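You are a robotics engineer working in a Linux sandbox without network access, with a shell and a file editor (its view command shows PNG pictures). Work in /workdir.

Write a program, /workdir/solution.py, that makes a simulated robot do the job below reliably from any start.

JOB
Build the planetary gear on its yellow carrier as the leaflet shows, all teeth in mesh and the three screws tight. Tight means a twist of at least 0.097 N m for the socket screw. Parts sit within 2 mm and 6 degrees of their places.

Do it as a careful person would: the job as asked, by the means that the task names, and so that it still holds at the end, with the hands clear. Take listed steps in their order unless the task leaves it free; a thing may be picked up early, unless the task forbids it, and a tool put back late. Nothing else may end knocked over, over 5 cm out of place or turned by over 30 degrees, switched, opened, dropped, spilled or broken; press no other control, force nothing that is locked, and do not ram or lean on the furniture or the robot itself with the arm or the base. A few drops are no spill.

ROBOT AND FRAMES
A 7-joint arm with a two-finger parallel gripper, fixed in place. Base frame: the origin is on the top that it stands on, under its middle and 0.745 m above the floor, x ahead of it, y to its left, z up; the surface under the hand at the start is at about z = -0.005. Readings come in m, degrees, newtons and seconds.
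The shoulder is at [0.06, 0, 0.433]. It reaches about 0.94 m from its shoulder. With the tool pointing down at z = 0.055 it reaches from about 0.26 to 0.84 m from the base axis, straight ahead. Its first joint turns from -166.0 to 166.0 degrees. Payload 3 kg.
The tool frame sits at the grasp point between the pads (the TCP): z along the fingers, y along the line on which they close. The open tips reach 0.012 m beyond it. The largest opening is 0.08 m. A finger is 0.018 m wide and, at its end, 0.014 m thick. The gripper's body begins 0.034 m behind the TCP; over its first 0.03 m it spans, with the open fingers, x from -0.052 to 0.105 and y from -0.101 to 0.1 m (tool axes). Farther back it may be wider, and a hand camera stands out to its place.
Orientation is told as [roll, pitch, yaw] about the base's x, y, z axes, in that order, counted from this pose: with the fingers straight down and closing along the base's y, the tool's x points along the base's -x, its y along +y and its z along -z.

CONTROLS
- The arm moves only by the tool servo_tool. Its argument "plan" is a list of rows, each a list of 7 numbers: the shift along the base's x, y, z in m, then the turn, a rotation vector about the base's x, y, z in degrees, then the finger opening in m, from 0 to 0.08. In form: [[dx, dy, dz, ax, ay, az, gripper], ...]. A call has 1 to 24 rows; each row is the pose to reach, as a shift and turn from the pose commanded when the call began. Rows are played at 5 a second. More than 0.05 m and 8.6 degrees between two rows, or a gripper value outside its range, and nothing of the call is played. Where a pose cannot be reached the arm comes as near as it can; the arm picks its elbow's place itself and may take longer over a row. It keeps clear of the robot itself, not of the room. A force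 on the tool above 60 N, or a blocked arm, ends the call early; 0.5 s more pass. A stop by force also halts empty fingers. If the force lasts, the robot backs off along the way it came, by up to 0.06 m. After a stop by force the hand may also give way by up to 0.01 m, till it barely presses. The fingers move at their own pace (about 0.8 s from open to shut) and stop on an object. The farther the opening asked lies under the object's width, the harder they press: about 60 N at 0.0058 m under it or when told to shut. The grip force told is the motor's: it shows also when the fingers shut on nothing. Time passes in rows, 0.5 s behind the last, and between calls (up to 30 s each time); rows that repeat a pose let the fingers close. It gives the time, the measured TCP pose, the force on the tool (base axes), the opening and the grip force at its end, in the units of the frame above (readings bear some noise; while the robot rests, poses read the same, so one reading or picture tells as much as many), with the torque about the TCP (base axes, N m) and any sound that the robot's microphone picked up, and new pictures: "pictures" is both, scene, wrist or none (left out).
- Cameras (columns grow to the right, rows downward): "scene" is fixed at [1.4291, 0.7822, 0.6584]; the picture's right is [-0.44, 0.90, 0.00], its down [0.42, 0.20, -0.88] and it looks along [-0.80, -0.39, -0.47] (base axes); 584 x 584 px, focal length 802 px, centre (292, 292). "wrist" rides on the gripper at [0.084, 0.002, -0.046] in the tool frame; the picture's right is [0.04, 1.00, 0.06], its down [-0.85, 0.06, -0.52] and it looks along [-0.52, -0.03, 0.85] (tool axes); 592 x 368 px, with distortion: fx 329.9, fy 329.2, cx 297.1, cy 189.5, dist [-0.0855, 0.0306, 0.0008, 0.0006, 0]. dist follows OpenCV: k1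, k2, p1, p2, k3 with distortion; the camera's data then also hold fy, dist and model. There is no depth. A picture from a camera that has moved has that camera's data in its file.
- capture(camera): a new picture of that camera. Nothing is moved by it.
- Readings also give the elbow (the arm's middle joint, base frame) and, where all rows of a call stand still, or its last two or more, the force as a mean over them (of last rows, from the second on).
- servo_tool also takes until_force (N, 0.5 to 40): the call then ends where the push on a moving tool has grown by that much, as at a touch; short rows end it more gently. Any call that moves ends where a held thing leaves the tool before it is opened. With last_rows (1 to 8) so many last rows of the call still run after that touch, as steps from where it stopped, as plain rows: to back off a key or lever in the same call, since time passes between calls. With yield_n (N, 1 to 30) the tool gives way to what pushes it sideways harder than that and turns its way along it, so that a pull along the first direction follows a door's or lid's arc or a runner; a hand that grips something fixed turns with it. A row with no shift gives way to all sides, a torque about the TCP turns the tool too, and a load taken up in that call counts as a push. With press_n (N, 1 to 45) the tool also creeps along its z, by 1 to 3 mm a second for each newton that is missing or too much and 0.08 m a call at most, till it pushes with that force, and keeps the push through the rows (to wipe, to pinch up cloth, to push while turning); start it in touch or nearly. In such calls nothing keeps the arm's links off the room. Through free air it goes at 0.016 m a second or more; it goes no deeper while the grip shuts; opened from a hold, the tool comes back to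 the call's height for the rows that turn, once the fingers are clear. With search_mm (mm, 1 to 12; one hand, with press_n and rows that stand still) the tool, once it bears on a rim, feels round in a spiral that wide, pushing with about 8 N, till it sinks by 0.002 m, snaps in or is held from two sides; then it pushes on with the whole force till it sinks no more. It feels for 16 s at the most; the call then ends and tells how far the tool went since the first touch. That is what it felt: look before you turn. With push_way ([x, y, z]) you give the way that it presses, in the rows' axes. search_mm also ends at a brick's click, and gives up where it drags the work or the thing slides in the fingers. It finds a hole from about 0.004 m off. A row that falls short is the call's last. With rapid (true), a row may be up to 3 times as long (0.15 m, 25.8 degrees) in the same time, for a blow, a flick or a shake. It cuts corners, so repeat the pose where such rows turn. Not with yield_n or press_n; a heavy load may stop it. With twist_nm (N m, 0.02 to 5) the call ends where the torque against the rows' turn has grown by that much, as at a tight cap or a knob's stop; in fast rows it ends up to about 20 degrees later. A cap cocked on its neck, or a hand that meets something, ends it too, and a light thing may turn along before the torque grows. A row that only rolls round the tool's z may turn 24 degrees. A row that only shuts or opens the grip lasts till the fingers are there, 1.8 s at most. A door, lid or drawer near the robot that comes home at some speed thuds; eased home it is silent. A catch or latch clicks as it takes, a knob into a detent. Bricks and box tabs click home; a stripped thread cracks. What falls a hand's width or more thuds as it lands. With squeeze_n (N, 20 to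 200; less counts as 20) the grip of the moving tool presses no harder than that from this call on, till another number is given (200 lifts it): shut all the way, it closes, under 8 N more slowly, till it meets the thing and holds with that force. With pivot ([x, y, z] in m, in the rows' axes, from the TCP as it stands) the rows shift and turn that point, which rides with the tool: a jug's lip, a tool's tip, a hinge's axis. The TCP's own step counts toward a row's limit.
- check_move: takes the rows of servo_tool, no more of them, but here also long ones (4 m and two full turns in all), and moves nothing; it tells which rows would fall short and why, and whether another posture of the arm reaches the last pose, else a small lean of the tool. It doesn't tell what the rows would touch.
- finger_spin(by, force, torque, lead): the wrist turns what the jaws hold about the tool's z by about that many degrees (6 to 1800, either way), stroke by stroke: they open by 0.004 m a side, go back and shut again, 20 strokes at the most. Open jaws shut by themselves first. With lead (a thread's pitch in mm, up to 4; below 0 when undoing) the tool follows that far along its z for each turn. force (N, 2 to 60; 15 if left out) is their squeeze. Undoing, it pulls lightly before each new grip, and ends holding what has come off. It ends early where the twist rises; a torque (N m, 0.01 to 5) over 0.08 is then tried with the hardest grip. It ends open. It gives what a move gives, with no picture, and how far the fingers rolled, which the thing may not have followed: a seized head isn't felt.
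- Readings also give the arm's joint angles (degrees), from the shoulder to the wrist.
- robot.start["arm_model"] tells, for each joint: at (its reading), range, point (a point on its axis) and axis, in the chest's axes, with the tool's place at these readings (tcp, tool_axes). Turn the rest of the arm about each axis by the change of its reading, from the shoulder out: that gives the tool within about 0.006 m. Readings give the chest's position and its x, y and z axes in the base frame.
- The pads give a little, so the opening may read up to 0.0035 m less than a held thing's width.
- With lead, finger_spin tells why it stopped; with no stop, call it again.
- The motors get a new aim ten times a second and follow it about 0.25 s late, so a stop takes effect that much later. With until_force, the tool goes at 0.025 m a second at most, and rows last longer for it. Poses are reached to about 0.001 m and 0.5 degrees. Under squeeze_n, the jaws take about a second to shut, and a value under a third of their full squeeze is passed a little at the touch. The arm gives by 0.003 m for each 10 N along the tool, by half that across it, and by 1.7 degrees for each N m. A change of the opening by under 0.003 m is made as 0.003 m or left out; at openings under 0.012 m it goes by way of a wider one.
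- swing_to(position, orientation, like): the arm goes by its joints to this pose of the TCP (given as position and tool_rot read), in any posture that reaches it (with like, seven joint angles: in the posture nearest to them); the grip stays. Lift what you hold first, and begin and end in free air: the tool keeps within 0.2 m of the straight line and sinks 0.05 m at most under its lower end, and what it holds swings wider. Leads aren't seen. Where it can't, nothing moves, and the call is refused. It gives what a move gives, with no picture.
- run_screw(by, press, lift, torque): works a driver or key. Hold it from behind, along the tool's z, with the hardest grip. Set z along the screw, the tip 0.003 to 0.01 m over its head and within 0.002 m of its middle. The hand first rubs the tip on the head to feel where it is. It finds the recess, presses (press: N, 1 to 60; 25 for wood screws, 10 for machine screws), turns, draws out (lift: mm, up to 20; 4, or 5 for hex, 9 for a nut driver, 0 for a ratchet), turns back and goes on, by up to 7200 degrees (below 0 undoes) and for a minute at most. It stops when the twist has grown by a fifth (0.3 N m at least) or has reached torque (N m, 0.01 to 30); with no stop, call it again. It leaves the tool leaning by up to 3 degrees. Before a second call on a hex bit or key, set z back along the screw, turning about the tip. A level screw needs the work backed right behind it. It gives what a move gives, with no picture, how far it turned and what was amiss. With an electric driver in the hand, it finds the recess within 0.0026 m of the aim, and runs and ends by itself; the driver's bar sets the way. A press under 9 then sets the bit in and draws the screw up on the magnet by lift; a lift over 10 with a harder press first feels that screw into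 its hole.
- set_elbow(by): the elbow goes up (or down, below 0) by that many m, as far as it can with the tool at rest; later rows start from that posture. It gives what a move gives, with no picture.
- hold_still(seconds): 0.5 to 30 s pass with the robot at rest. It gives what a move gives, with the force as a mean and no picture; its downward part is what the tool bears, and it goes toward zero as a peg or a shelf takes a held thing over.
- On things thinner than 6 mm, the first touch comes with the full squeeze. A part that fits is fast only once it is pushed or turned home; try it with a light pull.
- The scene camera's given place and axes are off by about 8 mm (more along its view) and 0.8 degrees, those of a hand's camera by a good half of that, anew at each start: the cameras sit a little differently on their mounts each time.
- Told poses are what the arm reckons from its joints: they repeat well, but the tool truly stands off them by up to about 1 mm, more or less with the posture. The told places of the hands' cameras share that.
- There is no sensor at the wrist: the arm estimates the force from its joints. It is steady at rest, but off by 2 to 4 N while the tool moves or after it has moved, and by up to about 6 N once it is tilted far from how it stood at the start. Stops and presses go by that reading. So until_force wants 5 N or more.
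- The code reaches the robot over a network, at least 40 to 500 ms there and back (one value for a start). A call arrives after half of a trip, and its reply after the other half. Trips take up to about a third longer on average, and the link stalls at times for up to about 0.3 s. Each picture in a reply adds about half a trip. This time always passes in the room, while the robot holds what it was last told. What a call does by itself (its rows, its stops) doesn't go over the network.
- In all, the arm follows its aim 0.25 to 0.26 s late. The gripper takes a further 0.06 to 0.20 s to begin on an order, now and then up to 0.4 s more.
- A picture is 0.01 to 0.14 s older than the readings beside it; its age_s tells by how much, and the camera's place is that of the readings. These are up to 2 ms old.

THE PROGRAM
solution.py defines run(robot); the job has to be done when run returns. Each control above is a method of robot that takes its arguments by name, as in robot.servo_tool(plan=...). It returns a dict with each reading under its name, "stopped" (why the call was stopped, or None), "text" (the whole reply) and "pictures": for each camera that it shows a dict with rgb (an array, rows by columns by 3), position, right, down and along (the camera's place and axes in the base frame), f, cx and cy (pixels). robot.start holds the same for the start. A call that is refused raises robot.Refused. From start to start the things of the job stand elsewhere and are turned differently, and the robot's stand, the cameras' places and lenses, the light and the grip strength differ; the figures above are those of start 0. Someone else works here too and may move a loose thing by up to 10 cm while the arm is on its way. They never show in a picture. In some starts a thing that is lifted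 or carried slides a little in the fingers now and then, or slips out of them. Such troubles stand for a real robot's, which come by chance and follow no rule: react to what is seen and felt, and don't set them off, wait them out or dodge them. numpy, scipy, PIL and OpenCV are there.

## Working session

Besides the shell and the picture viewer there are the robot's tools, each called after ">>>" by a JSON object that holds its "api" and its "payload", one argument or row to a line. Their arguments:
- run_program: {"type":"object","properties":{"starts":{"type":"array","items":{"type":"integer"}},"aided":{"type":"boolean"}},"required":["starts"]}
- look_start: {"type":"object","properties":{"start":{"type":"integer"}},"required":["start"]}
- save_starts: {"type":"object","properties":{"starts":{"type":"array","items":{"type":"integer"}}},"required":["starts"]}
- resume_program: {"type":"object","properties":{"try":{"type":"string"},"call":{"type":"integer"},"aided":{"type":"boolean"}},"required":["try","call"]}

Start 0 reads:
time: 0.0
position: [0.2996, 0.3934, 0.3089]
tool_rot: [0.0, 0.1, -0.1]
contact_force: [0.0, 0.0, 0.0]
wrist_torque: [0.0, 0.0, 0.0]
opening: 0.0799
finger_force: 0.1
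joint angles: [56.6, -4.0, 2.0, 143.4, 0.3, 40.6, 58.5]
elbow: [0.091, 0.052, 0.7541]
chest position: [0.0002, 0.0, 0.4329]
chest axes: [[1.0, 0.0, 0.0], [0.0, 1.0, 0.0], [0.0, 0.0, 1.0]]
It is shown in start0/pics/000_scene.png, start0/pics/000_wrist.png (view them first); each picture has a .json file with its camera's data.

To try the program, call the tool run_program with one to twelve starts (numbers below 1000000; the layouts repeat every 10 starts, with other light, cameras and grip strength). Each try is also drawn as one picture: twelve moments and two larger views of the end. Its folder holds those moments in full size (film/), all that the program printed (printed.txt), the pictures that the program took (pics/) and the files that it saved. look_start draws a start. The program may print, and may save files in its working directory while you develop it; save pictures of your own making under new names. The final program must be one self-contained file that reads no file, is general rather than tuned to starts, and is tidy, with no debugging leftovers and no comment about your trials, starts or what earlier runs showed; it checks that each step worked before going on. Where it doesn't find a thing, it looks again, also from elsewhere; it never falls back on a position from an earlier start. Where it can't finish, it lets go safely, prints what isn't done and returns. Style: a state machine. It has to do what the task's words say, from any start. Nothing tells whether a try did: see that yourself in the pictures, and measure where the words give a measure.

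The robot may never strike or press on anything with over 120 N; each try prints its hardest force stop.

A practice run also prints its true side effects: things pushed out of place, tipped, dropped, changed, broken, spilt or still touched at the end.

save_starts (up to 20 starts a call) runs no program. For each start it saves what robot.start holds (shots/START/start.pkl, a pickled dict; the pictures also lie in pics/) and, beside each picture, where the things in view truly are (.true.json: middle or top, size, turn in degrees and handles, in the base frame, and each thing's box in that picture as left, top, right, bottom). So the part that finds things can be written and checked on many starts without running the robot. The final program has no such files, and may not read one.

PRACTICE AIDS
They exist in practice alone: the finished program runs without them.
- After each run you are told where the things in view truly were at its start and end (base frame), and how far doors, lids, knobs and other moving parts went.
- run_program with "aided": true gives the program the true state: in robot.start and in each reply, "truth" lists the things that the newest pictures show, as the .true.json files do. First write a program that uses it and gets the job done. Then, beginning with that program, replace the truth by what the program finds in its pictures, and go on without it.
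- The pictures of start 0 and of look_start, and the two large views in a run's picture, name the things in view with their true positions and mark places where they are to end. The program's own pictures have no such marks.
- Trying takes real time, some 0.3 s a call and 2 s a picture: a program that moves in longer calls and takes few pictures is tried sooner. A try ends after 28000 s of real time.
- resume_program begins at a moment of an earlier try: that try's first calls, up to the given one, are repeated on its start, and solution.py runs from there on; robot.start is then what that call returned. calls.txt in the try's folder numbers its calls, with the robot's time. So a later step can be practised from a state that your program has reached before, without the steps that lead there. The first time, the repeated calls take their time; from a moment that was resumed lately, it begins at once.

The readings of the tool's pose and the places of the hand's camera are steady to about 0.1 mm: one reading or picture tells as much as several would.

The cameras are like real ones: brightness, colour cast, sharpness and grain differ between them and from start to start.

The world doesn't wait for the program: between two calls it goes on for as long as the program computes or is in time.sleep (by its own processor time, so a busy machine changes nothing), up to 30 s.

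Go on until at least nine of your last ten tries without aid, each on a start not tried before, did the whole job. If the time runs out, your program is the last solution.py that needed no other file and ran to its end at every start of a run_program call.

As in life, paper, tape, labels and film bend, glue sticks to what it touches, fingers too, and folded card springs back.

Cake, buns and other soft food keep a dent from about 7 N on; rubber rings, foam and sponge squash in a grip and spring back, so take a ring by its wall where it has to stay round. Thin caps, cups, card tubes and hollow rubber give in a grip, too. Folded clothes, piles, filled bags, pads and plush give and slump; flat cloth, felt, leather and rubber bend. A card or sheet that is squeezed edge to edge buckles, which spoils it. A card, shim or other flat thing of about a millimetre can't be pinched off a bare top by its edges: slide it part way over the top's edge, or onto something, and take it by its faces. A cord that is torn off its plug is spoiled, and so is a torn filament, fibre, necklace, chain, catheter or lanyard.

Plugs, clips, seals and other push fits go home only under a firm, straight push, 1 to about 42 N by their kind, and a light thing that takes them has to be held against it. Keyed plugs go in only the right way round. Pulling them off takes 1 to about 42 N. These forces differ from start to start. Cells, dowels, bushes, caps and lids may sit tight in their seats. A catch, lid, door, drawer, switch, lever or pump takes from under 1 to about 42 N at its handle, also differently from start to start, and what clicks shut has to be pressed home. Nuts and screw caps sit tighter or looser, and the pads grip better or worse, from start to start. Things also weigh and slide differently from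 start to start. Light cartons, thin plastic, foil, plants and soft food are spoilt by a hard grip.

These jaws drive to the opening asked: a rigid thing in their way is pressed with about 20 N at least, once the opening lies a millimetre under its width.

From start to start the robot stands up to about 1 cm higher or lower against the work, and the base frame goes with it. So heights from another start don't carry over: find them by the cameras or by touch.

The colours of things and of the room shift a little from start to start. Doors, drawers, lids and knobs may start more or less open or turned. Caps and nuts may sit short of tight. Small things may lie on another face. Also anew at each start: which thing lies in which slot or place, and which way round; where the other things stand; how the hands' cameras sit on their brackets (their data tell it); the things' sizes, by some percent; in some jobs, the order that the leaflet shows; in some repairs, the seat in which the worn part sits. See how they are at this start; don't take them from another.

```bash
cd /workdir && ls -laR . | head -50 && cat start0/pics/*.json; nproc; python3 -V
```

```text
.:
total 16
drwxr-xr-x  4 agent agent 4096 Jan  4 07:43 .
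drwxr-xr-x 22 root  root  4096 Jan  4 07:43 ..
drwxr-xr-x  2 agent agent 4096 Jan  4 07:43 pics
drwxr-xr-x  3 agent agent 4096 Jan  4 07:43 start0

./pics:
total 8
drwxr-xr-x 2 agent agent 4096 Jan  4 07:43 .
drwxr-xr-x 4 agent agent 4096 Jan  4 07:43 ..

./start0:
total 12
drwxr-xr-x 3 agent agent 4096 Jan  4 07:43 .
drwxr-xr-x 4 agent agent 4096 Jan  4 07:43 ..
drwxr-xr-x 2 agent agent 4096 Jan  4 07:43 pics

./start0/pics:
total 804
drwxr-xr-x 2 agent agent   4096 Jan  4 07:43 .
drwxr-xr-x 3 agent agent   4096 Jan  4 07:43 ..
-rw-r--r-- 1 agent agent    197 Jan  1  1970 000_scene.json
-rw-r--r-- 1 agent agent 507681 Jan  1  1970 000_scene.png
-rw-r--r-- 1 agent agent    277 Jan  1  1970 000_wrist.json
-rw-r--r-- 1 agent agent 297541 Jan  1  1970 000_wrist.png
{"position": [1.4291, 0.7822, 0.6584], "right": [-0.4364, 0.8997, 0.0], "down": [0.4202, 0.2038, -0.8842], "along": [-0.7956, -0.3859, -0.467], "f": 802.3, "cx": 292.0, "cy": 292.0, "age_s": 0.115}{"position": [0.2156, 0.3969, 0.3555], "right": [-0.0356, 0.9974, -0.062], "down": [0.8532, 0.0626, 0.5178], "along": [0.5203, -0.0345, -0.8533], "f": 329.9, "cx": 297.1, "cy": 189.5, "fy": 329.2, "dist": [-0.0855, 0.0306, 0.0008, 0.0006, 0], "model": "radial", "age_s": 0.091}2
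Python 3.13.15
```

View /workdir/start0/pics/000_scene.png

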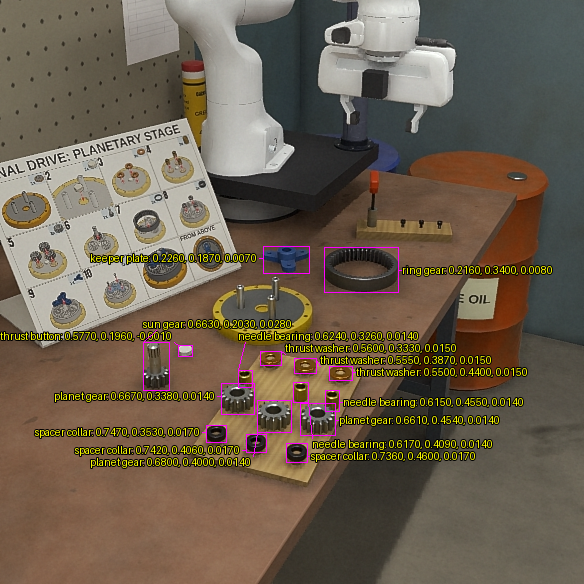

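View /workdir/start0/pics/000_wrist.png

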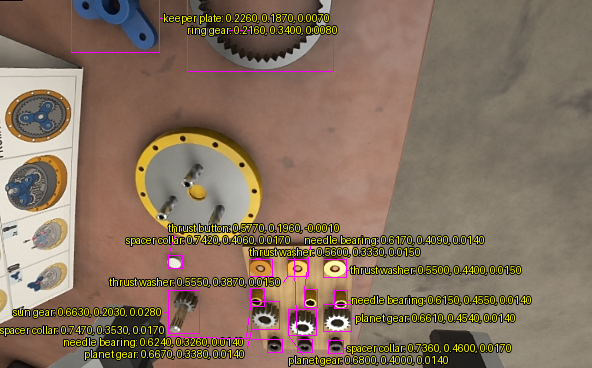

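>>> {"api": "save_starts", "payload": {
  "starts": [0,1,2,3,4,5,6,7,8,9,10,11,12,13,14,15,16,17,18,19]
}}

```text
shots/0: start.pkl, pics/000_scene.true.json, pics/000_wrist.true.json
shots/1: start.pkl, pics/000_scene.true.json, pics/000_wrist.true.json
shots/2: start.pkl, pics/000_scene.true.json, pics/000_wrist.true.json
shots/3: start.pkl, pics/000_scene.true.json, pics/000_wrist.true.json
shots/4: start.pkl, pics/000_scene.true.json, pics/000_wrist.true.json
shots/5: start.pkl, pics/000_scene.true.json, pics/000_wrist.true.json
shots/6: start.pkl, pics/000_scene.true.json, pics/000_wrist.true.json
shots/7: start.pkl, pics/000_scene.true.json, pics/000_wrist.true.json
shots/8: start.pkl, pics/000_scene.true.json, pics/000_wrist.true.json
shots/9: start.pkl, pics/000_scene.true.json, pics/000_wrist.true.json
shots/10: start.pkl, pics/000_scene.true.json, pics/000_wrist.true.json
shots/11: start.pkl, pics/000_scene.true.json, pics/000_wrist.true.json
shots/12: start.pkl, pics/000_scene.true.json, pics/000_wrist.true.json
shots/13: start.pkl, pics/000_scene.true.json, pics/000_wrist.true.json
shots/14: start.pkl, pics/000_scene.true.json, pics/000_wrist.true.json
shots/15: start.pkl, pics/000_scene.true.json, pics/000_wrist.true.json
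shots/16: start.pkl, pics/000_scene.true.json, pics/000_wrist.true.json
shots/17: start.pkl, pics/000_scene.true.json, pics/000_wrist.true.json
shots/18: start.pkl, pics/000_scene.true.json, pics/000_wrist.true.json
shots/19: start.pkl, pics/000_scene.true.json, pics/000_wrist.true.json
```

```bash
cd /workdir && ls -R shots/0; cat shots/0/pics/000_scene.true.json; echo; cat shots/0/pics/000_wrist.true.json; python3 -c "
import pickle
d=pickle.load(open('shots/0/start.pkl','rb'))
for k,v in d.items():
    if k!='pictures': print(k,v)
for k,v in d['pictures'].items():
    print(k,{a:(b if a!='rgb' else b.shape) for a,b in v.items()})
"; pip list 2>/dev/null
```

```text
shots/0:
pics
start.pkl

shots/0/pics:
000_scene.json
000_scene.png
000_scene.true.json
000_wrist.json
000_wrist.png
000_wrist.true.json
{"time_s": 0.0, "things": [{"name": "thrust washer", "centre": [0.55, 0.44, 0.015], "size": [0.032, 0.032, 0.004], "yaw": 29.0, "tilt": 0, "foot_top_z": [0.012, 0.017], "box": [329, 366, 352, 380]}, {"name": "thrust washer", "centre": [0.555, 0.387, 0.015], "size": [0.032, 0.032, 0.004], "yaw": -167.0, "tilt": 0, "foot_top_z": [0.012, 0.017], "box": [294, 358, 316, 373]}, {"name": "thrust washer", "centre": [0.56, 0.333, 0.015], "size": [0.032, 0.032, 0.004], "yaw": 165.0, "tilt": 0, "foot_top_z": [0.012, 0.017], "box": [260, 351, 281, 365]}, {"name": "needle bearing", "centre": [0.615, 0.455, 0.014], "size": [0.019, 0.019, 0.021], "yaw": 150.0, "tilt": 0, "foot_top_z": [0.004, 0.025], "box": [325, 390, 339, 411]}, {"name": "needle bearing", "centre": [0.617, 0.409, 0.014], "size": [0.019, 0.019, 0.021], "yaw": 81.0, "tilt": 0, "foot_top_z": [0.004, 0.025], "box": [293, 382, 308, 402]}, {"name": "needle bearing", "centre": [0.624, 0.326, 0.014], "size": [0.019, 0.019, 0.021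], "yaw": -177.0, "tilt": 0, "foot_top_z": [0.004, 0.025], "box": [238, 370, 252, 387]}, {"name": "planet gear", "centre": [0.661, 0.454, 0.014], "size": [0.044, 0.044, 0.021], "yaw": -62.0, "tilt": 0, "foot_top_z": [0.004, 0.025], "box": [300, 403, 335, 435]}, {"name": "planet gear", "centre": [0.68, 0.4, 0.014], "size": [0.044, 0.044, 0.021], "yaw": -21.0, "tilt": 0, "foot_top_z": [0.004, 0.025], "box": [257, 400, 291, 432]}, {"name": "planet gear", "centre": [0.667, 0.338, 0.014], "size": [0.044, 0.044, 0.021], "yaw": 127.0, "tilt": 0, "foot_top_z": [0.004, 0.025], "box": [221, 383, 254, 414]}, {"name": "spacer collar", "centre": [0.736, 0.46, 0.017], "size": [0.025, 0.025, 0.008], "yaw": -174.0, "tilt": 0, "foot_top_z": [0.012, 0.021], "box": [286, 443, 307, 462]}, {"name": "spacer collar", "centre": [0.742, 0.406, 0.017], "size": [0.025, 0.025, 0.008], "yaw": -89.0, "tilt": 0, "foot_top_z": [0.012, 0.021], "box": [246, 434, 266, 452]}, {"name": "spacer collar", "centre": [0.747, 0.353, 0.017], "size": [0.025, 0.025, 0.008], "yaw": 156.0, "tilt": 0, "foot_top_z": [0.012, 0.021], "box": [206, 425, 226, 442]}, {"name": "thrust button", "centre": [0.577, 0.196, -0.001], "size": [0.021, 0.021, 0.008], "yaw": -170.0, "tilt": 0, "foot_top_z": [-0.005, 0.003], "box": [178, 345, 192, 356]}, {"name": "sun gear", "centre": [0.663, 0.203, 0.028], "size": [0.037, 0.037, 0.066], "yaw": 165.0, "tilt": 0, "foot_top_z": [-0.005, 0.061], "box": [143, 342, 169, 390]}, {"name": "ring gear", "centre": [0.216, 0.34, 0.008], "size": [0.132, 0.132, 0.025], "yaw": -161.0, "tilt": 0, "foot_top_z": [-0.005, 0.02], "box": [324, 247, 398, 292]}, {"name": "keeper plate", "centre": [0.226, 0.187, 0.007], "size": [0.087, 0.079, 0.023], "yaw": -178.0, "tilt": 0, "foot_top_z": [-0.005, 0.018], "box":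 [263, 246, 309, 273]}]}
{"time_s": 0.0, "things": [{"name": "thrust washer", "centre": [0.55, 0.44, 0.015], "size": [0.032, 0.032, 0.004], "yaw": 29.0, "tilt": 0, "foot_top_z": [0.012, 0.017], "box": [323, 259, 346, 277]}, {"name": "thrust washer", "centre": [0.555, 0.387, 0.015], "size": [0.032, 0.032, 0.004], "yaw": -167.0, "tilt": 0, "foot_top_z": [0.012, 0.017], "box": [287, 259, 308, 276]}, {"name": "thrust washer", "centre": [0.56, 0.333, 0.015], "size": [0.032, 0.032, 0.004], "yaw": 165.0, "tilt": 0, "foot_top_z": [0.012, 0.017], "box": [249, 259, 272, 276]}, {"name": "needle bearing", "centre": [0.615, 0.455, 0.014], "size": [0.019, 0.019, 0.021], "yaw": 150.0, "tilt": 0, "foot_top_z": [0.004, 0.025], "box": [334, 290, 347, 308]}, {"name": "needle bearing", "centre": [0.617, 0.409, 0.014], "size": [0.019, 0.019, 0.021], "yaw": 81.0, "tilt": 0, "foot_top_z": [0.004, 0.025], "box": [304, 289, 317, 307]}, {"name": "needle bearing", "centre": [0.624, 0.326, 0.014], "size": [0.019, 0.019, 0.021], "yaw": -177.0, "tilt": 0, "foot_top_z": [0.004, 0.025], "box": [250, 288, 264, 306]}, {"name": "planet gear", "centre": [0.661, 0.454, 0.014], "size": [0.044, 0.044, 0.021], "yaw": -62.0, "tilt": 0, "foot_top_z": [0.004, 0.025], "box": [323, 304, 351, 331]}, {"name": "planet gear", "centre": [0.68, 0.4, 0.014], "size": [0.044, 0.044, 0.021], "yaw": -21.0, "tilt": 0, "foot_top_z": [0.004, 0.025], "box": [288, 309, 316, 335]}, {"name": "planet gear", "centre": [0.667, 0.338, 0.014], "size": [0.044, 0.044, 0.021], "yaw": 127.0, "tilt": 0, "foot_top_z": [0.004, 0.025], "box": [251, 301, 279, 329]}, {"name": "spacer collar", "centre": [0.736, 0.46, 0.017], "size": [0.025, 0.025, 0.008], "yaw": -174.0, "tilt": 0, "foot_top_z": [0.012, 0.021], "box": [328, 340, 343, 353]}, {"name":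 "spacer collar", "centre": [0.742, 0.406, 0.017], "size": [0.025, 0.025, 0.008], "yaw": -89.0, "tilt": 0, "foot_top_z": [0.012, 0.021], "box": [297, 339, 312, 352]}, {"name": "spacer collar", "centre": [0.747, 0.353, 0.017], "size": [0.025, 0.025, 0.008], "yaw": 156.0, "tilt": 0, "foot_top_z": [0.012, 0.021], "box": [267, 339, 282, 352]}, {"name": "thrust button", "centre": [0.577, 0.196, -0.001], "size": [0.021, 0.021, 0.008], "yaw": -170.0, "tilt": 0, "foot_top_z": [-0.005, 0.003], "box": [168, 255, 182, 268]}, {"name": "sun gear", "centre": [0.663, 0.203, 0.028], "size": [0.037, 0.037, 0.066], "yaw": 165.0, "tilt": 0, "foot_top_z": [-0.005, 0.061], "box": [168, 290, 199, 333]}, {"name": "ring gear", "centre": [0.216, 0.34, 0.008], "size": [0.132, 0.132, 0.025], "yaw": -161.0, "tilt": 0, "foot_top_z": [-0.005, 0.02], "box": [187, -6, 333, 71]}, {"name": "keeper plate", "centre": [0.226, 0.187, 0.007], "size": [0.087, 0.079, 0.023], "yaw": -178.0, "tilt": 0, "foot_top_z": [-0.005, 0.018], "box": [71, -4, 159, 52]}]}stopped None
text time: 0.0
position: [0.2996, 0.3934, 0.3089]
tool_rot: [0.0, 0.1, -0.1]
contact_force: [0.0, 0.0, 0.0]
wrist_torque: [0.0, 0.0, 0.0]
opening: 0.0799
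finger_force: 0.1
joint angles: [56.6, -4.0, 2.0, 143.4, 0.3, 40.6, 58.5]
elbow: [0.091, 0.052, 0.7541]
chest position: [0.0002, 0.0, 0.4329]
chest axes: [[1.0, 0.0, 0.0], [0.0, 1.0, 0.0], [0.0, 0.0, 1.0]]
time 0.0
position [0.2996, 0.3934, 0.3089]
tool_rot [0.0, 0.1, -0.1]
contact_force [0.0, 0.0, 0.0]
wrist_torque [0.0, 0.0, 0.0]
opening 0.0799
finger_force 0.1
joint angles [56.6, -4.0, 2.0, 143.4, 0.3, 40.6, 58.5]
elbow [0.091, 0.052, 0.7541]
chest position [0.0002, 0.0, 0.4329]
chest axes [[1.0, 0.0, 0.0], [0.0, 1.0, 0.0], [0.0, 0.0, 1.0]]
arm_model {'at': [56.61, -4.01, 2.05, 143.41, 0.31, 40.61, 58.49], 'range': [[-164.0, 164.0], [-99.0, 99.0], [-164.0, 164.0], [6.0, 174.0], [-164.0, 164.0], [-33.0, 179.0], [-209.0, 119.0]], 'point': [[0.06, 0.0, 0.0], [0.06, 0.0, 0.0], [0.0478, -0.0184, 0.3153], [0.0906, 0.0519, 0.321], [0.2537, 0.3184, 0.0831], [0.2537, 0.3184, 0.0831], [0.2997, 0.3934, -0.0239]], 'axis': [[0.0, 0.0, 1.0], [-0.835, 0.5503, 0.0], [-0.0385, -0.0584, 0.9976], [-0.8541, 0.5202, -0.0025], [0.3401, 0.5547, -0.7594], [-0.8519, 0.5237, 0.001], [-0.001, 0.0003, -1.0]], 'slides': [False, False, False, False, False, False, False], 'tcp': [0.2996, 0.3935, -0.1239], 'tool_axes': [[-1.0, 0.0012, 0.001], [0.0012, 1.0, 0.0003], [-0.001, 0.0003, -1.0]]}
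scene {'position': array([1.4291, 0.7822, 0.6584]), 'right': array([-0.4364,  0.8997,  0.    ]), 'down': array([ 0.4202,  0.2038, -0.8842]), 'along': array([-0.7956, -0.3859, -0.467 ]), 'f': 802.3, 'cx': 292.0, 'cy': 292.0, 'age_s': 0.115, 'rgb': (584, 584, 3)}
wrist {'position': array([0.2156, 0.3969, 0.3555]), 'right': array([-0.0356,  0.9974, -0.062 ]), 'down': array([0.8532, 0.0626, 0.5178]), 'along': array([ 0.5203, -0.0345, -0.8533]), 'f': 329.9, 'cx': 297.1, 'cy': 189.5, 'fy': 329.2, 'dist': array([-0.0855,  0.0306,  0.0008,  0.0006,  0.    ]), 'model': 'radial', 'age_s': 0.091, 'rgb': (368, 592, 3)}
```

View /workdir/shots/0/pics/000_scene.png

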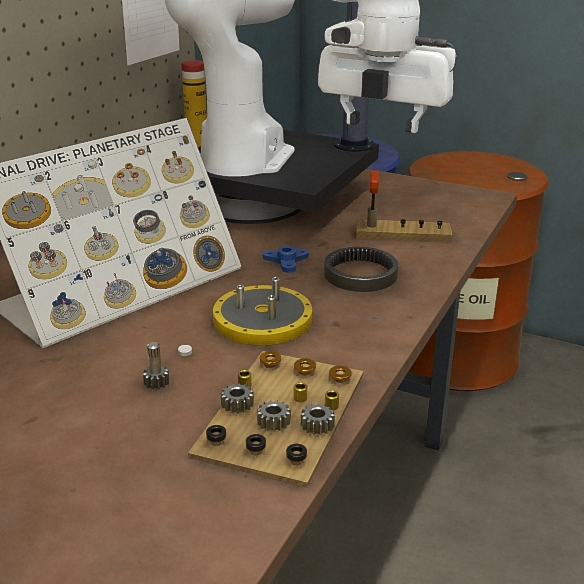

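```bash
cd /workdir && mkdir -p v && python3 -c "
from PIL import Image
ims=[Image.open(f'shots/{i}/pics/000_scene.png') for i in range(20)]
for k in range(0,20,6):
    W=Image.new('RGB',(584*3,584*2))
    for j,im in enumerate(ims[k:k+6]): W.paste(im,((j%3)*584,(j//3)*584))
    W.save(f'v/sc{k}.png')
ims[0].crop((0,110,250,350)).resize((1250,1200),Image.LANCZOS).save('v/leaf.png')
ims=[Image.open(f'shots/{i}/pics/000_wrist.png') for i in range(20)]
W=Image.new('RGB',(592*3,368*4))
for j,im in enumerate(ims[:12]): W.paste(im,((j%3)*592,(j//3)*368))
W.save('v/wr.png')
"; python3 -c "import cv2,scipy,numpy;print(cv2.__version__,scipy.__version__,numpy.__version__)"; python3 -c "import matplotlib"; free -g
```

```text
4.12.0 1.16.1 2.3.5
               total        used        free      shared  buff/cache   available
Mem:               3           0           3           0           0           3
Swap:              0           0           0Traceback (most recent call last):
  File "<string>", line 1, in <module>
    import matplotlib
ModuleNotFoundError: No module named 'matplotlib'
```

View /workdir/v/leaf.png

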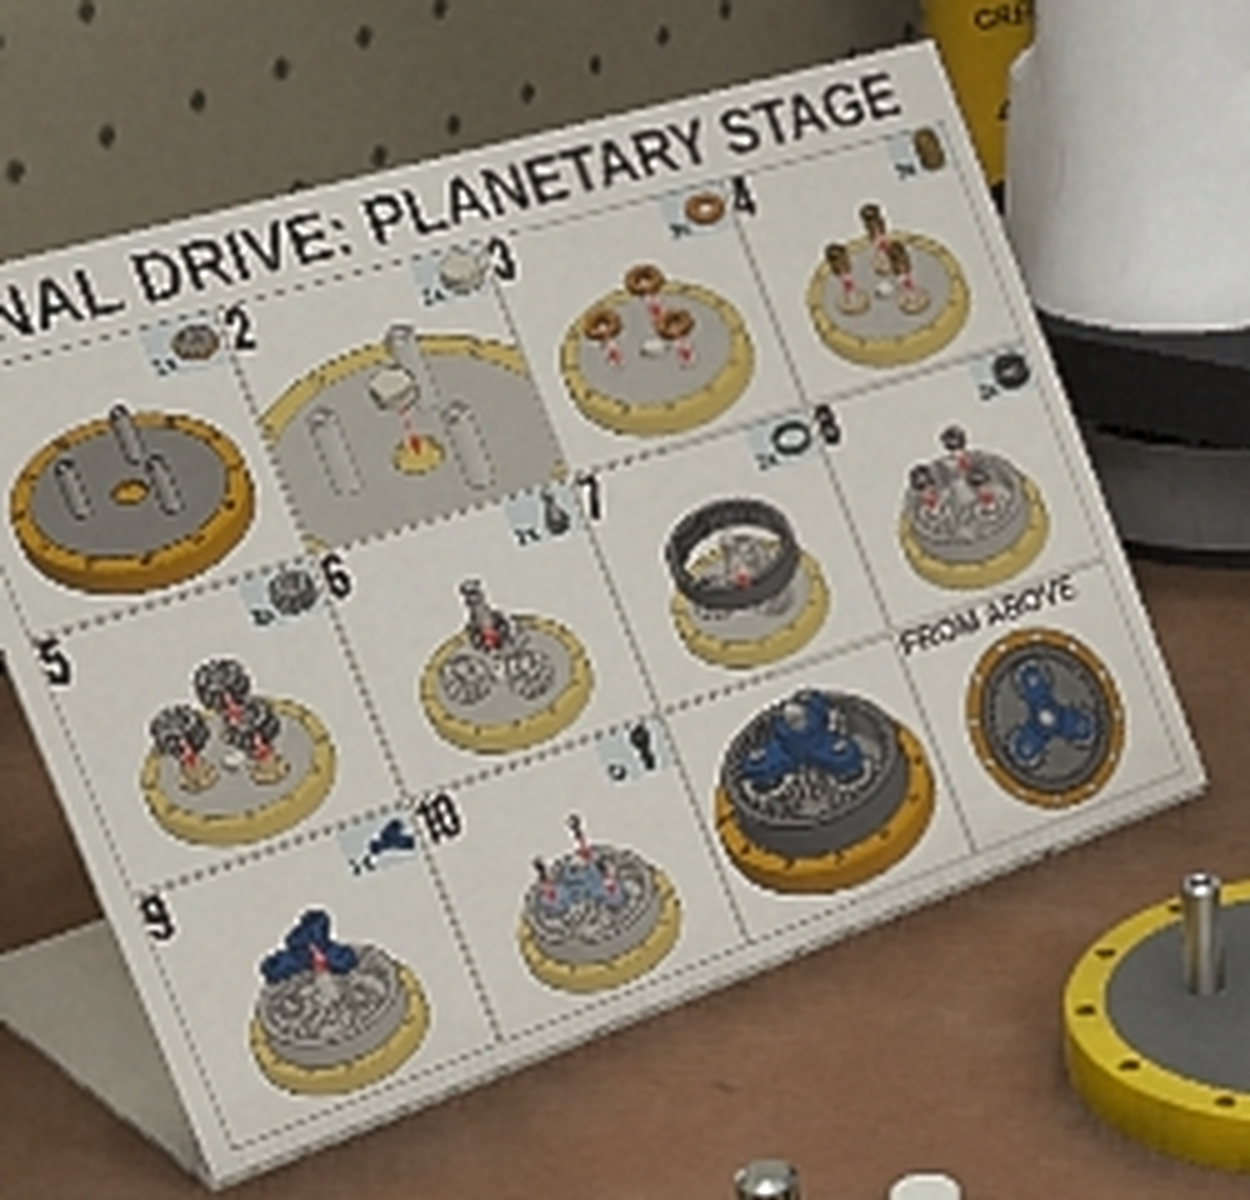

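View /workdir/v/sc0.png

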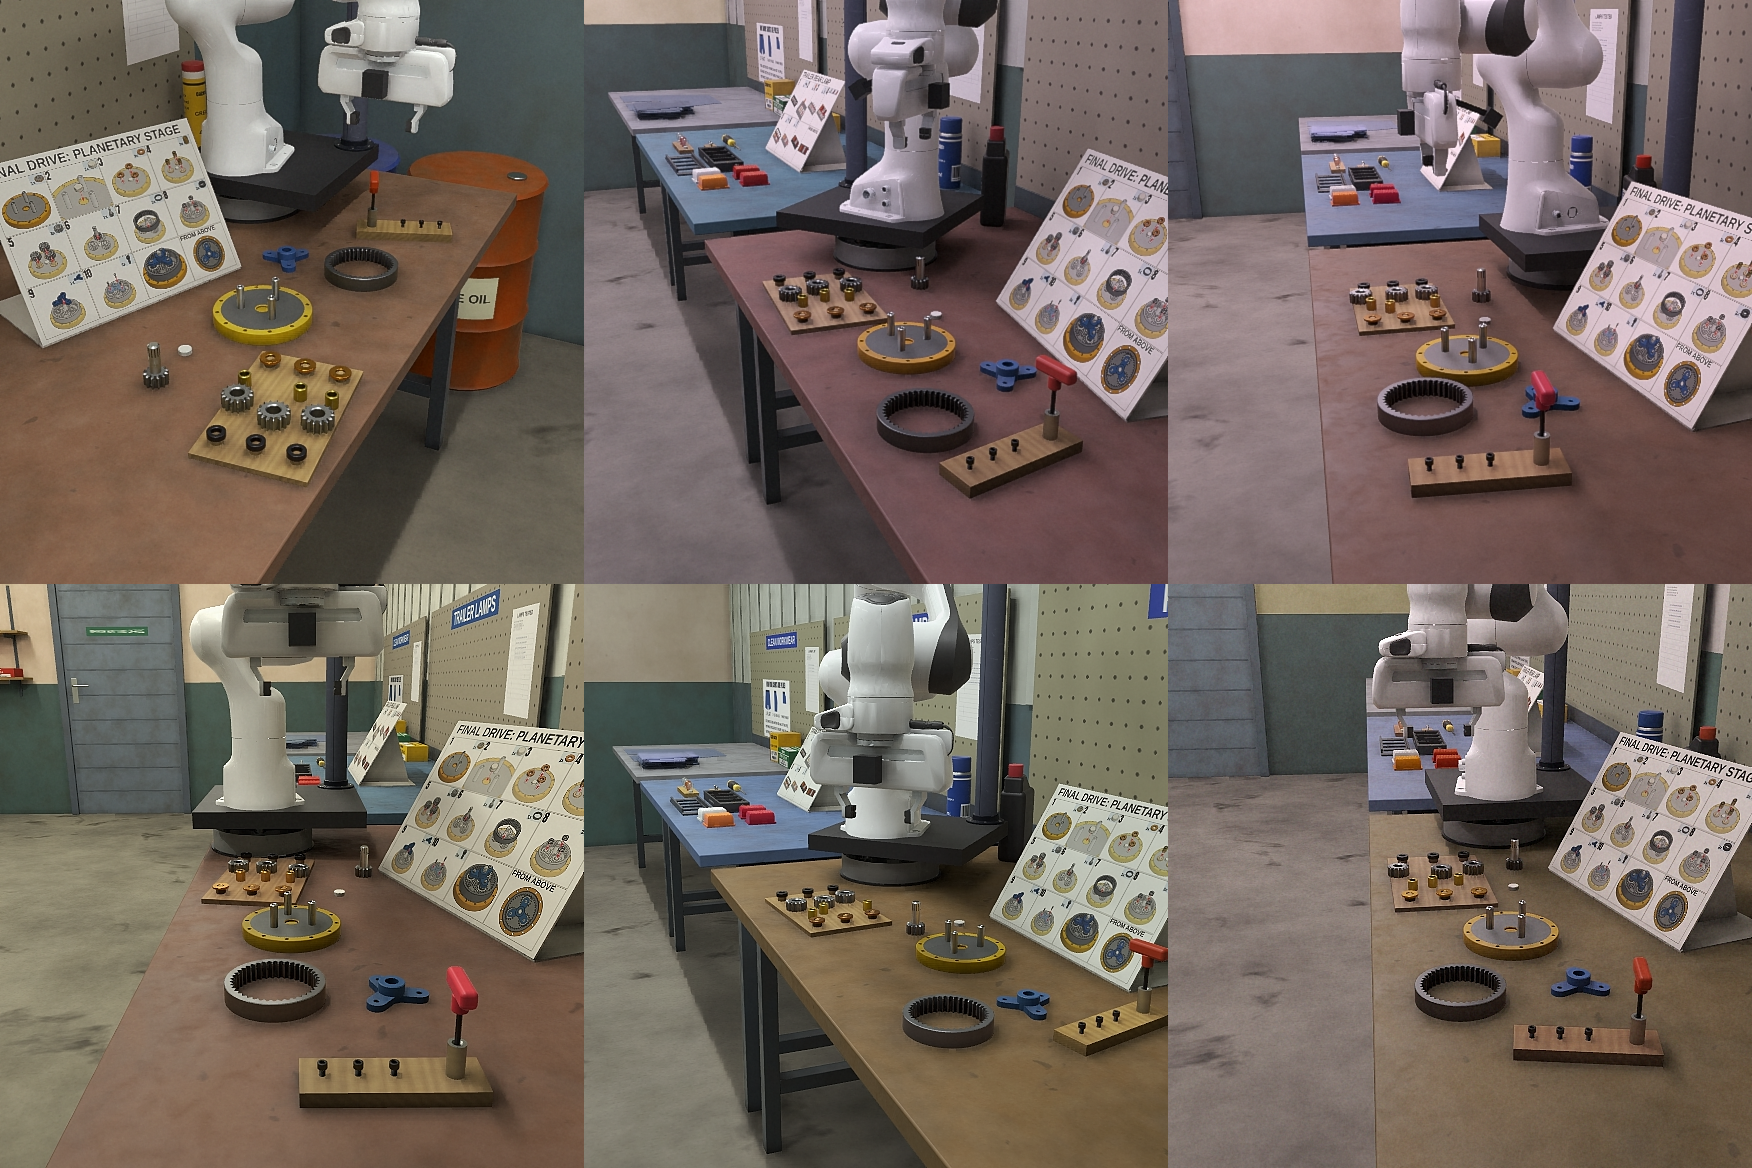

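View /workdir/v/sc6.png

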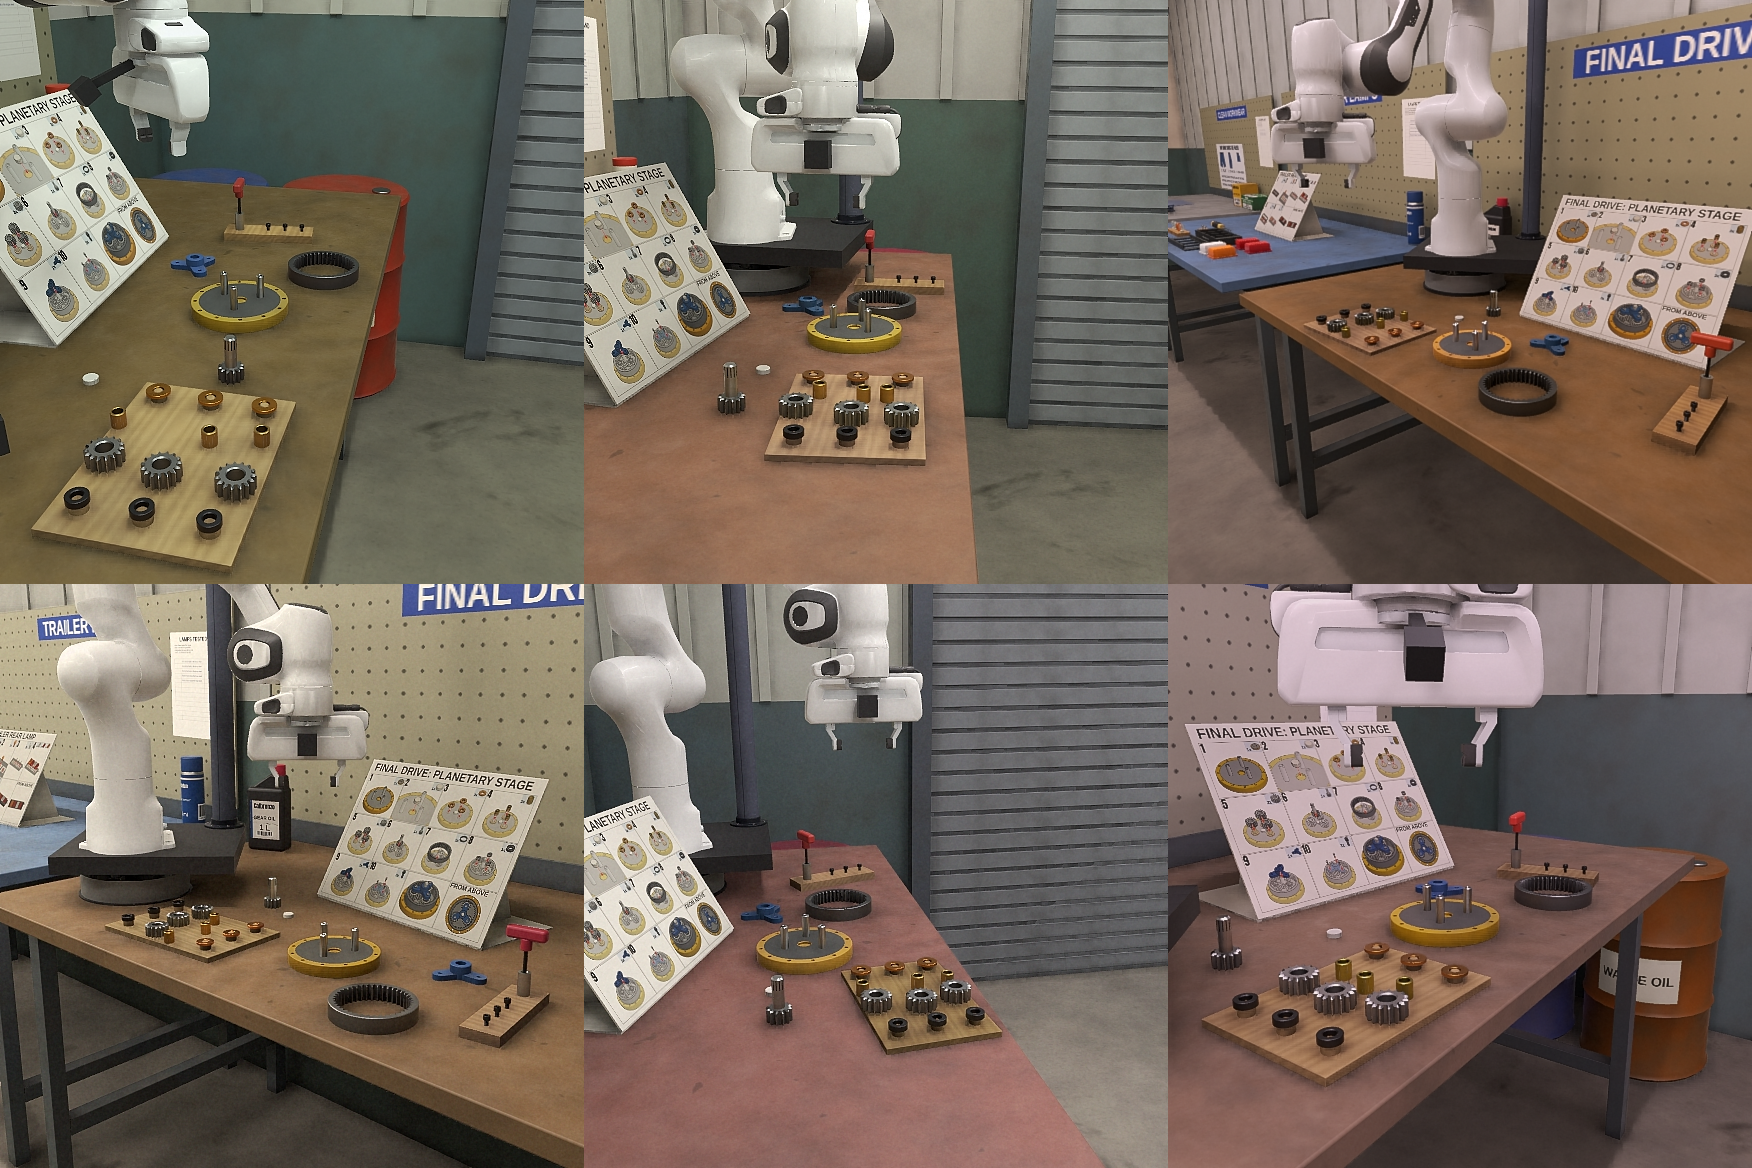

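```bash
cd /workdir && python3 -c "
import pickle,json,numpy as np
for i in range(20):
    d=pickle.load(open(f'shots/{i}/start.pkl','rb'))
    t=json.load(open(f'shots/{i}/pics/000_scene.true.json'))['things']
    print(i,d['position'],d['tool_rot'],d['joint angles'],'chest',d['chest position'],'scn',d['pictures']['scene']['position'],d['pictures']['scene']['f'],'wf',d['pictures']['wrist']['f'])
    s=''
    seen=set()
    for x in t:
        if x['name'] in seen: continue
        seen.add(x['name'])
        s+=' %s %s %s|'%(x['name'].split()[0][:3]+x['name'].split()[1][:1],x['centre'][:2],[int(round(1000*a)) for a in x['size'][1:]+x['foot_top_z'][:1]])
    print('   ',s)
"
```

```text
0 [0.2996, 0.3934, 0.3089] [0.0, 0.1, -0.1] [56.6, -4.0, 2.0, 143.4, 0.3, 40.6, 58.5] chest [0.0002, 0.0, 0.4329] scn [1.4291 0.7822 0.6584] 802.3 wf 329.9
     thrw [0.55, 0.44] [32, 4, 12]| neeb [0.615, 0.455] [19, 21, 4]| plag [0.661, 0.454] [44, 21, 4]| spac [0.736, 0.46] [25, 8, 12]| thrb [0.577, 0.196] [21, 8, -5]| sung [0.663, 0.203] [37, 66, -5]| ring [0.216, 0.34] [132, 25, -5]| keep [0.226, 0.187] [79, 23, -5]|
1 [0.2294, -0.3613, 0.3299] [0.0, 0.1, 0.2] [-64.5, -16.8, -0.3, 153.4, -0.2, 43.4, -64.8] chest [0.0, -0.0, 0.433] scn [ 0.7424 -1.4812  0.5389] 778.1 wf 361.8
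     thrw [0.051, -0.421] [31, 4, 15]| neeb [0.015, -0.362] [19, 21, 6]| plag [-0.025, -0.342] [43, 21, 6]| spac [-0.085, -0.289] [25, 8, 15]| thrb [0.242, -0.279] [20, 8, -4]| sung [0.153, -0.153] [36, 64, -4]| ring [0.378, -0.633] [129, 25, -4]| keep [0.435, -0.439] [77, 23, -4]|
2 [0.3349, 0.3315, 0.293] [0.2, -0.1, -0.1] [48.9, -6.7, 1.5, 149.7, 0.4, 36.9, 50.2] chest [-0.0001, 0.0, 0.4331] scn [0.5742 1.545  0.4841] 802.3 wf 322.2
     thrw [0.429, 0.231] [31, 4, 8]| neeb [0.422, 0.153] [19, 21, -1]| plag [0.436, 0.105] [44, 21, -1]| spac [0.423, 0.046] [25, 8, 8]| thrb [0.232, 0.253] [20, 8, -9]| sung [0.207, 0.13] [36, 64, -9]| ring [0.399, 0.577] [130, 25, -9]| keep [0.225, 0.595] [78, 23, -9]|
3 [0.5372, 0.0899, 0.3417] [0.0, 0.0, 0.0] [8.5, -3.6, 2.2, 137.2, 0.2, 46.4, 10.5] chest [0.0, -0.0, 0.4331] scn [1.3669 0.0861 0.3439] 631.5 wf 331.6
     thrw [0.36, -0.05] [28, 4, 15]| neeb [0.291, -0.022] [17, 19, 5]| plag [0.231, -0.032] [39, 19, 5]| spac [0.166, -0.023] [22, 8, 15]| thrb [0.347, 0.152] [18, 8, -4]| sung [0.235, 0.204] [32, 58, -4]| ring [0.715, 0.057] [117, 22, -4]| keep [0.716, 0.2] [70, 21, -4]|
4 [0.6247, 0.2485, 0.2543] [0.1, -0.1, 0.0] [24.4, 24.6, -0.7, 112.5, 0.5, 42.8, 23.4] chest [-0.0001, 0.0, 0.4331] scn [1.6138 0.6923 0.4428] 802.3 wf 373.7
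     thrw [0.434, 0.045] [28, 4, 14]| neeb [0.402, 0.018] [17, 19, 5]| plag [0.363, -0.037] [39, 19, 5]| spac [0.321, -0.093] [23, 8, 14]| thrb [0.298, 0.263] [18, 8, -4]| sung [0.374, 0.208] [32, 58, -4]| ring [0.715, 0.386] [118, 23, -4]| keep [0.599, 0.468] [70, 21, -4]|
5 [0.4356, -0.1715, 0.2989] [0.0, 0.0, 0.0] [-24.4, -10.4, -0.2, 152.6, 0.0, 37.7, -24.5] chest [-0.0002, 0.0001, 0.4329] scn [ 1.6768 -0.3186  0.4914] 802.3 wf 378.6
     thrw [0.397, -0.219] [29, 4, 11]| neeb [0.35, -0.21] [17, 19, 3]| plag [0.269, -0.229] [40, 19, 3]| spac [0.2, -0.216] [23, 8, 11]| thrb [0.351, -0.029] [19, 8, -6]| sung [0.239, -0.004] [33, 59, -6]| ring [0.744, -0.183] [119, 23, -6]| keep [0.739, -0.014] [71, 21, -6]|
6 [0.4419, 0.1534, 0.2563] [0.0, 0.0, 0.0] [19.6, -4.1, 2.4, 154.0, 0.3, 30.1, 21.7] chest [0.0, -0.0001, 0.433] scn [ 0.0661 -0.6633  0.4362] 681.5 wf 335.6
     thrw [0.411, -0.13] [28, 4, 12]| neeb [0.379, -0.173] [17, 19, 3]| plag [0.32, -0.218] [40, 19, 3]| spac [0.272, -0.252] [23, 8, 12]| thrb [0.283, 0.06] [18, 8, -6]| sung [0.427, -0.032] [33, 59, -6]| ring [0.722, 0.157] [118, 23, -6]| keep [0.558, 0.315] [71, 21, -6]|
7 [0.4932, 0.2665, 0.2506] [0.1, 0.0, -0.1] [31.0, 10.2, 0.6, 135.8, -0.1, 34.1, 31.7] chest [0.0, 0.0001, 0.4332] scn [1.5356 0.5148 0.4081] 779.7 wf 359.9
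     thrw [0.536, 0.384] [31, 4, 11]| neeb [0.596, 0.372] [19, 21, 2]| plag [0.659, 0.399] [43, 21, 2]| spac [0.721, 0.407] [25, 8, 11]| thrb [0.507, 0.174] [20, 8, -7]| sung [0.643, 0.175] [36, 64, -7]| ring [0.158, 0.294] [129, 25, -7]| keep [0.181, 0.149] [77, 23, -7]|
8 [0.4096, -0.1981, 0.3013] [0.0, 0.0, 0.0] [-29.0, -12.5, -0.6, 154.4, -0.2, 38.2, -29.4] chest [-0.0002, -0.0, 0.433] scn [1.3655 0.2479 0.3721] 516.3 wf 320.7
     thrw [0.485, -0.094] [29, 4, 8]| neeb [0.457, -0.158] [17, 19, 0]| plag [0.422, -0.192] [40, 19, 0]| spac [0.392, -0.241] [23, 8, 8]| thrb [0.293, 0.041] [19, 8, -8]| sung [0.248, 0.112] [33, 60, -8]| ring [0.638, 0.198] [121, 23, -8]| keep [0.414, 0.253] [72, 21, -8]|
9 [0.2195, 0.3502, 0.2525] [-0.1, 0.1, 0.0] [63.5, -7.5, 2.1, 158.8, 0.6, 28.9, 65.1] chest [0.0, 0.0001, 0.4327] scn [1.5913 0.3329 0.4377] 802.3 wf 371.5
     thrw [0.391, 0.188] [28, 4, 17]| neeb [0.358, 0.126] [17, 19, 7]| plag [0.319, 0.1] [39, 19, 7]| spac [0.266, 0.04] [23, 8, 17]| thrb [0.191, 0.317] [18, 8, -2]| sung [0.124, 0.286] [32, 58, -2]| ring [0.627, 0.433] [118, 23, -2]| keep [0.481, 0.575] [70, 21, -2]|
10 [0.3208, 0.381, 0.3369] [0.0, 0.1, -0.3] [52.4, -7.0, 3.2, 141.9, 0.6, 45.1, 55.4] chest [-0.0002, 0.0001, 0.4332] scn [1.5692 0.1854 0.4566] 713.0 wf 320.5
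     thrw [0.55, 0.44] [32, 4, 12]| neeb [0.615, 0.455] [19, 21, 4]| plag [0.661, 0.454] [44, 21, 4]| spac [0.736, 0.46] [25, 8, 12]| thrb [0.577, 0.196] [21, 8, -5]| sung [0.663, 0.203] [37, 66, -5]| ring [0.216, 0.34] [132, 25, -5]| keep [0.226, 0.187] [79, 23, -5]|
11 [-0.0921, -0.3656, 0.2697] [0.0, 0.0, 0.0] [-111.6, -8.7, -1.0, 156.5, -0.3, 32.1, -112.4] chest [-0.0001, 0.0002, 0.433] scn [-0.6055 -0.3217  0.3071] 633.9 wf 388.9
     thrw [0.051, -0.421] [31, 4, 15]| neeb [0.015, -0.362] [19, 21, 6]| plag [-0.025, -0.342] [43, 21, 6]| spac [-0.085, -0.289] [25, 8, 15]| thrb [0.242, -0.279] [20, 8, -4]| sung [0.153, -0.153] [36, 64, -4]| ring [0.378, -0.633] [129, 25, -4]| keep [0.435, -0.439] [77, 23, -4]|
12 [0.3625, 0.3175, 0.272] [0.0, 0.0, 0.0] [44.6, -2.6, 1.8, 148.8, 0.1, 33.8, 46.3] chest [0.0001, 0.0002, 0.4329] scn [ 0.9235 -0.2117  0.4306] 698.8 wf 316.4
     thrw [0.429, 0.231] [31, 4, 8]| neeb [0.422, 0.153] [19, 21, -1]| plag [0.436, 0.105] [44, 21, -1]| spac [0.423, 0.046] [25, 8, 8]| thrb [0.232, 0.253] [20, 8, -9]| sung [0.207, 0.13] [36, 64, -9]| ring [0.399, 0.577] [130, 25, -9]| keep [0.225, 0.595] [78, 23, -9]|
13 [0.4928, -0.0164, 0.3438] [0.0, 0.0, 0.0] [0.4, -12.5, -2.6, 146.7, -0.8, 45.8, -1.6] chest [0.0001, 0.0, 0.433] scn [ 1.3395 -0.0471  0.4386] 613.4 wf 359.5
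     thrw [0.36, -0.05] [28, 4, 15]| neeb [0.291, -0.022] [17, 19, 5]| plag [0.231, -0.032] [39, 19, 5]| spac [0.166, -0.023] [22, 8, 15]| thrb [0.347, 0.152] [18, 8, -4]| sung [0.235, 0.204] [32, 58, -4]| ring [0.715, 0.057] [117, 22, -4]| keep [0.716, 0.2] [70, 21, -4]|
14 [0.2737, 0.356, 0.2469] [-0.1, 0.0, -0.1] [57.4, -2.1, 1.7, 153.5, 0.1, 28.6, 59.1] chest [-0.0, 0.0, 0.433] scn [ 0.2345 -0.6099  0.3345] 696.8 wf 368.3
     thrw [0.434, 0.045] [28, 4, 14]| neeb [0.402, 0.018] [17, 19, 5]| plag [0.363, -0.037] [39, 19, 5]| spac [0.321, -0.093] [23, 8, 14]| thrb [0.298, 0.263] [18, 8, -4]| sung [0.374, 0.208] [32, 58, -4]| ring [0.715, 0.386] [118, 23, -4]| keep [0.599, 0.468] [70, 21, -4]|
15 [0.4848, 0.0172, 0.3106] [0.0, 0.0, 0.0] [0.1, -9.9, 2.3, 149.9, 0.6, 40.1, 1.9] chest [0.0001, 0.0001, 0.4331] scn [ 0.004  -0.7903  0.3388] 666.7 wf 328.1
     thrw [0.397, -0.219] [29, 4, 11]| neeb [0.35, -0.21] [17, 19, 3]| plag [0.269, -0.229] [40, 19, 3]| spac [0.2, -0.216] [23, 8, 11]| thrb [0.351, -0.029] [19, 8, -6]| sung [0.239, -0.004] [33, 59, -6]| ring [0.744, -0.183] [119, 23, -6]| keep [0.739, -0.014] [71, 21, -6]|
16 [0.4533, -0.1439, 0.3126] [-0.1, 0.0, 0.0] [16.5, -14.0, -37.7, 150.7, -13.2, 41.2, -10.4] chest [-0.0002, 0.0, 0.433] scn [ 0.4521 -0.7926  0.4703] 649.5 wf 333.2
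     thrw [0.411, -0.13] [28, 4, 12]| neeb [0.379, -0.173] [17, 19, 3]| plag [0.32, -0.218] [40, 19, 3]| spac [0.272, -0.252] [23, 8, 12]| thrb [0.283, 0.06] [18, 8, -6]| sung [0.428, -0.032] [33, 59, -6]| ring [0.722, 0.158] [118, 23, -6]| keep [0.558, 0.316] [71, 21, -6]|
17 [0.2492, 0.4017, 0.3139] [-0.1, 0.0, 0.1] [62.9, -7.2, 1.9, 146.2, 0.3, 41.1, 64.4] chest [-0.0, 0.0001, 0.433] scn [-0.3453  1.197   0.5818] 777.4 wf 303.7
     thrw [0.536, 0.384] [31, 4, 11]| neeb [0.596, 0.372] [19, 21, 2]| plag [0.659, 0.399] [43, 21, 2]| spac [0.721, 0.407] [25, 8, 11]| thrb [0.507, 0.174] [20, 8, -7]| sung [0.643, 0.175] [36, 64, -7]| ring [0.158, 0.294] [129, 25, -7]| keep [0.181, 0.149] [77, 23, -7]|
18 [0.3373, 0.3286, 0.3131] [-0.1, 0.0, 0.0] [47.1, -9.4, 2.8, 148.8, 0.7, 40.7, 49.3] chest [-0.0001, -0.0, 0.4331] scn [ 0.3736 -1.0668  0.476 ] 802.3 wf 333.8
     thrw [0.485, -0.094] [29, 4, 8]| neeb [0.457, -0.158] [17, 19, 0]| plag [0.422, -0.192] [40, 19, 0]| spac [0.392, -0.241] [23, 8, 8]| thrb [0.293, 0.041] [19, 8, -8]| sung [0.248, 0.112] [33, 60, -8]| ring [0.638, 0.198] [121, 23, -8]| keep [0.414, 0.253] [72, 21, -8]|
19 [0.4828, -0.0481, 0.3368] [0.0, 0.0, 0.1] [0.5, -13.1, -7.1, 148.4, -2.3, 44.6, -4.9] chest [0.0, -0.0001, 0.433] scn [1.5812 0.2472 0.5477] 776.3 wf 321.8
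     thrw [0.391, 0.188] [28, 4, 17]| neeb [0.358, 0.126] [17, 19, 7]| plag [0.319, 0.1] [39, 19, 7]| spac [0.266, 0.04] [23, 8, 17]| thrb [0.191, 0.317] [18, 8, -2]| sung [0.124, 0.286] [32, 58, -2]| ring [0.627, 0.433] [118, 23, -2]| keep [0.481, 0.575] [70, 21, -2]|
```

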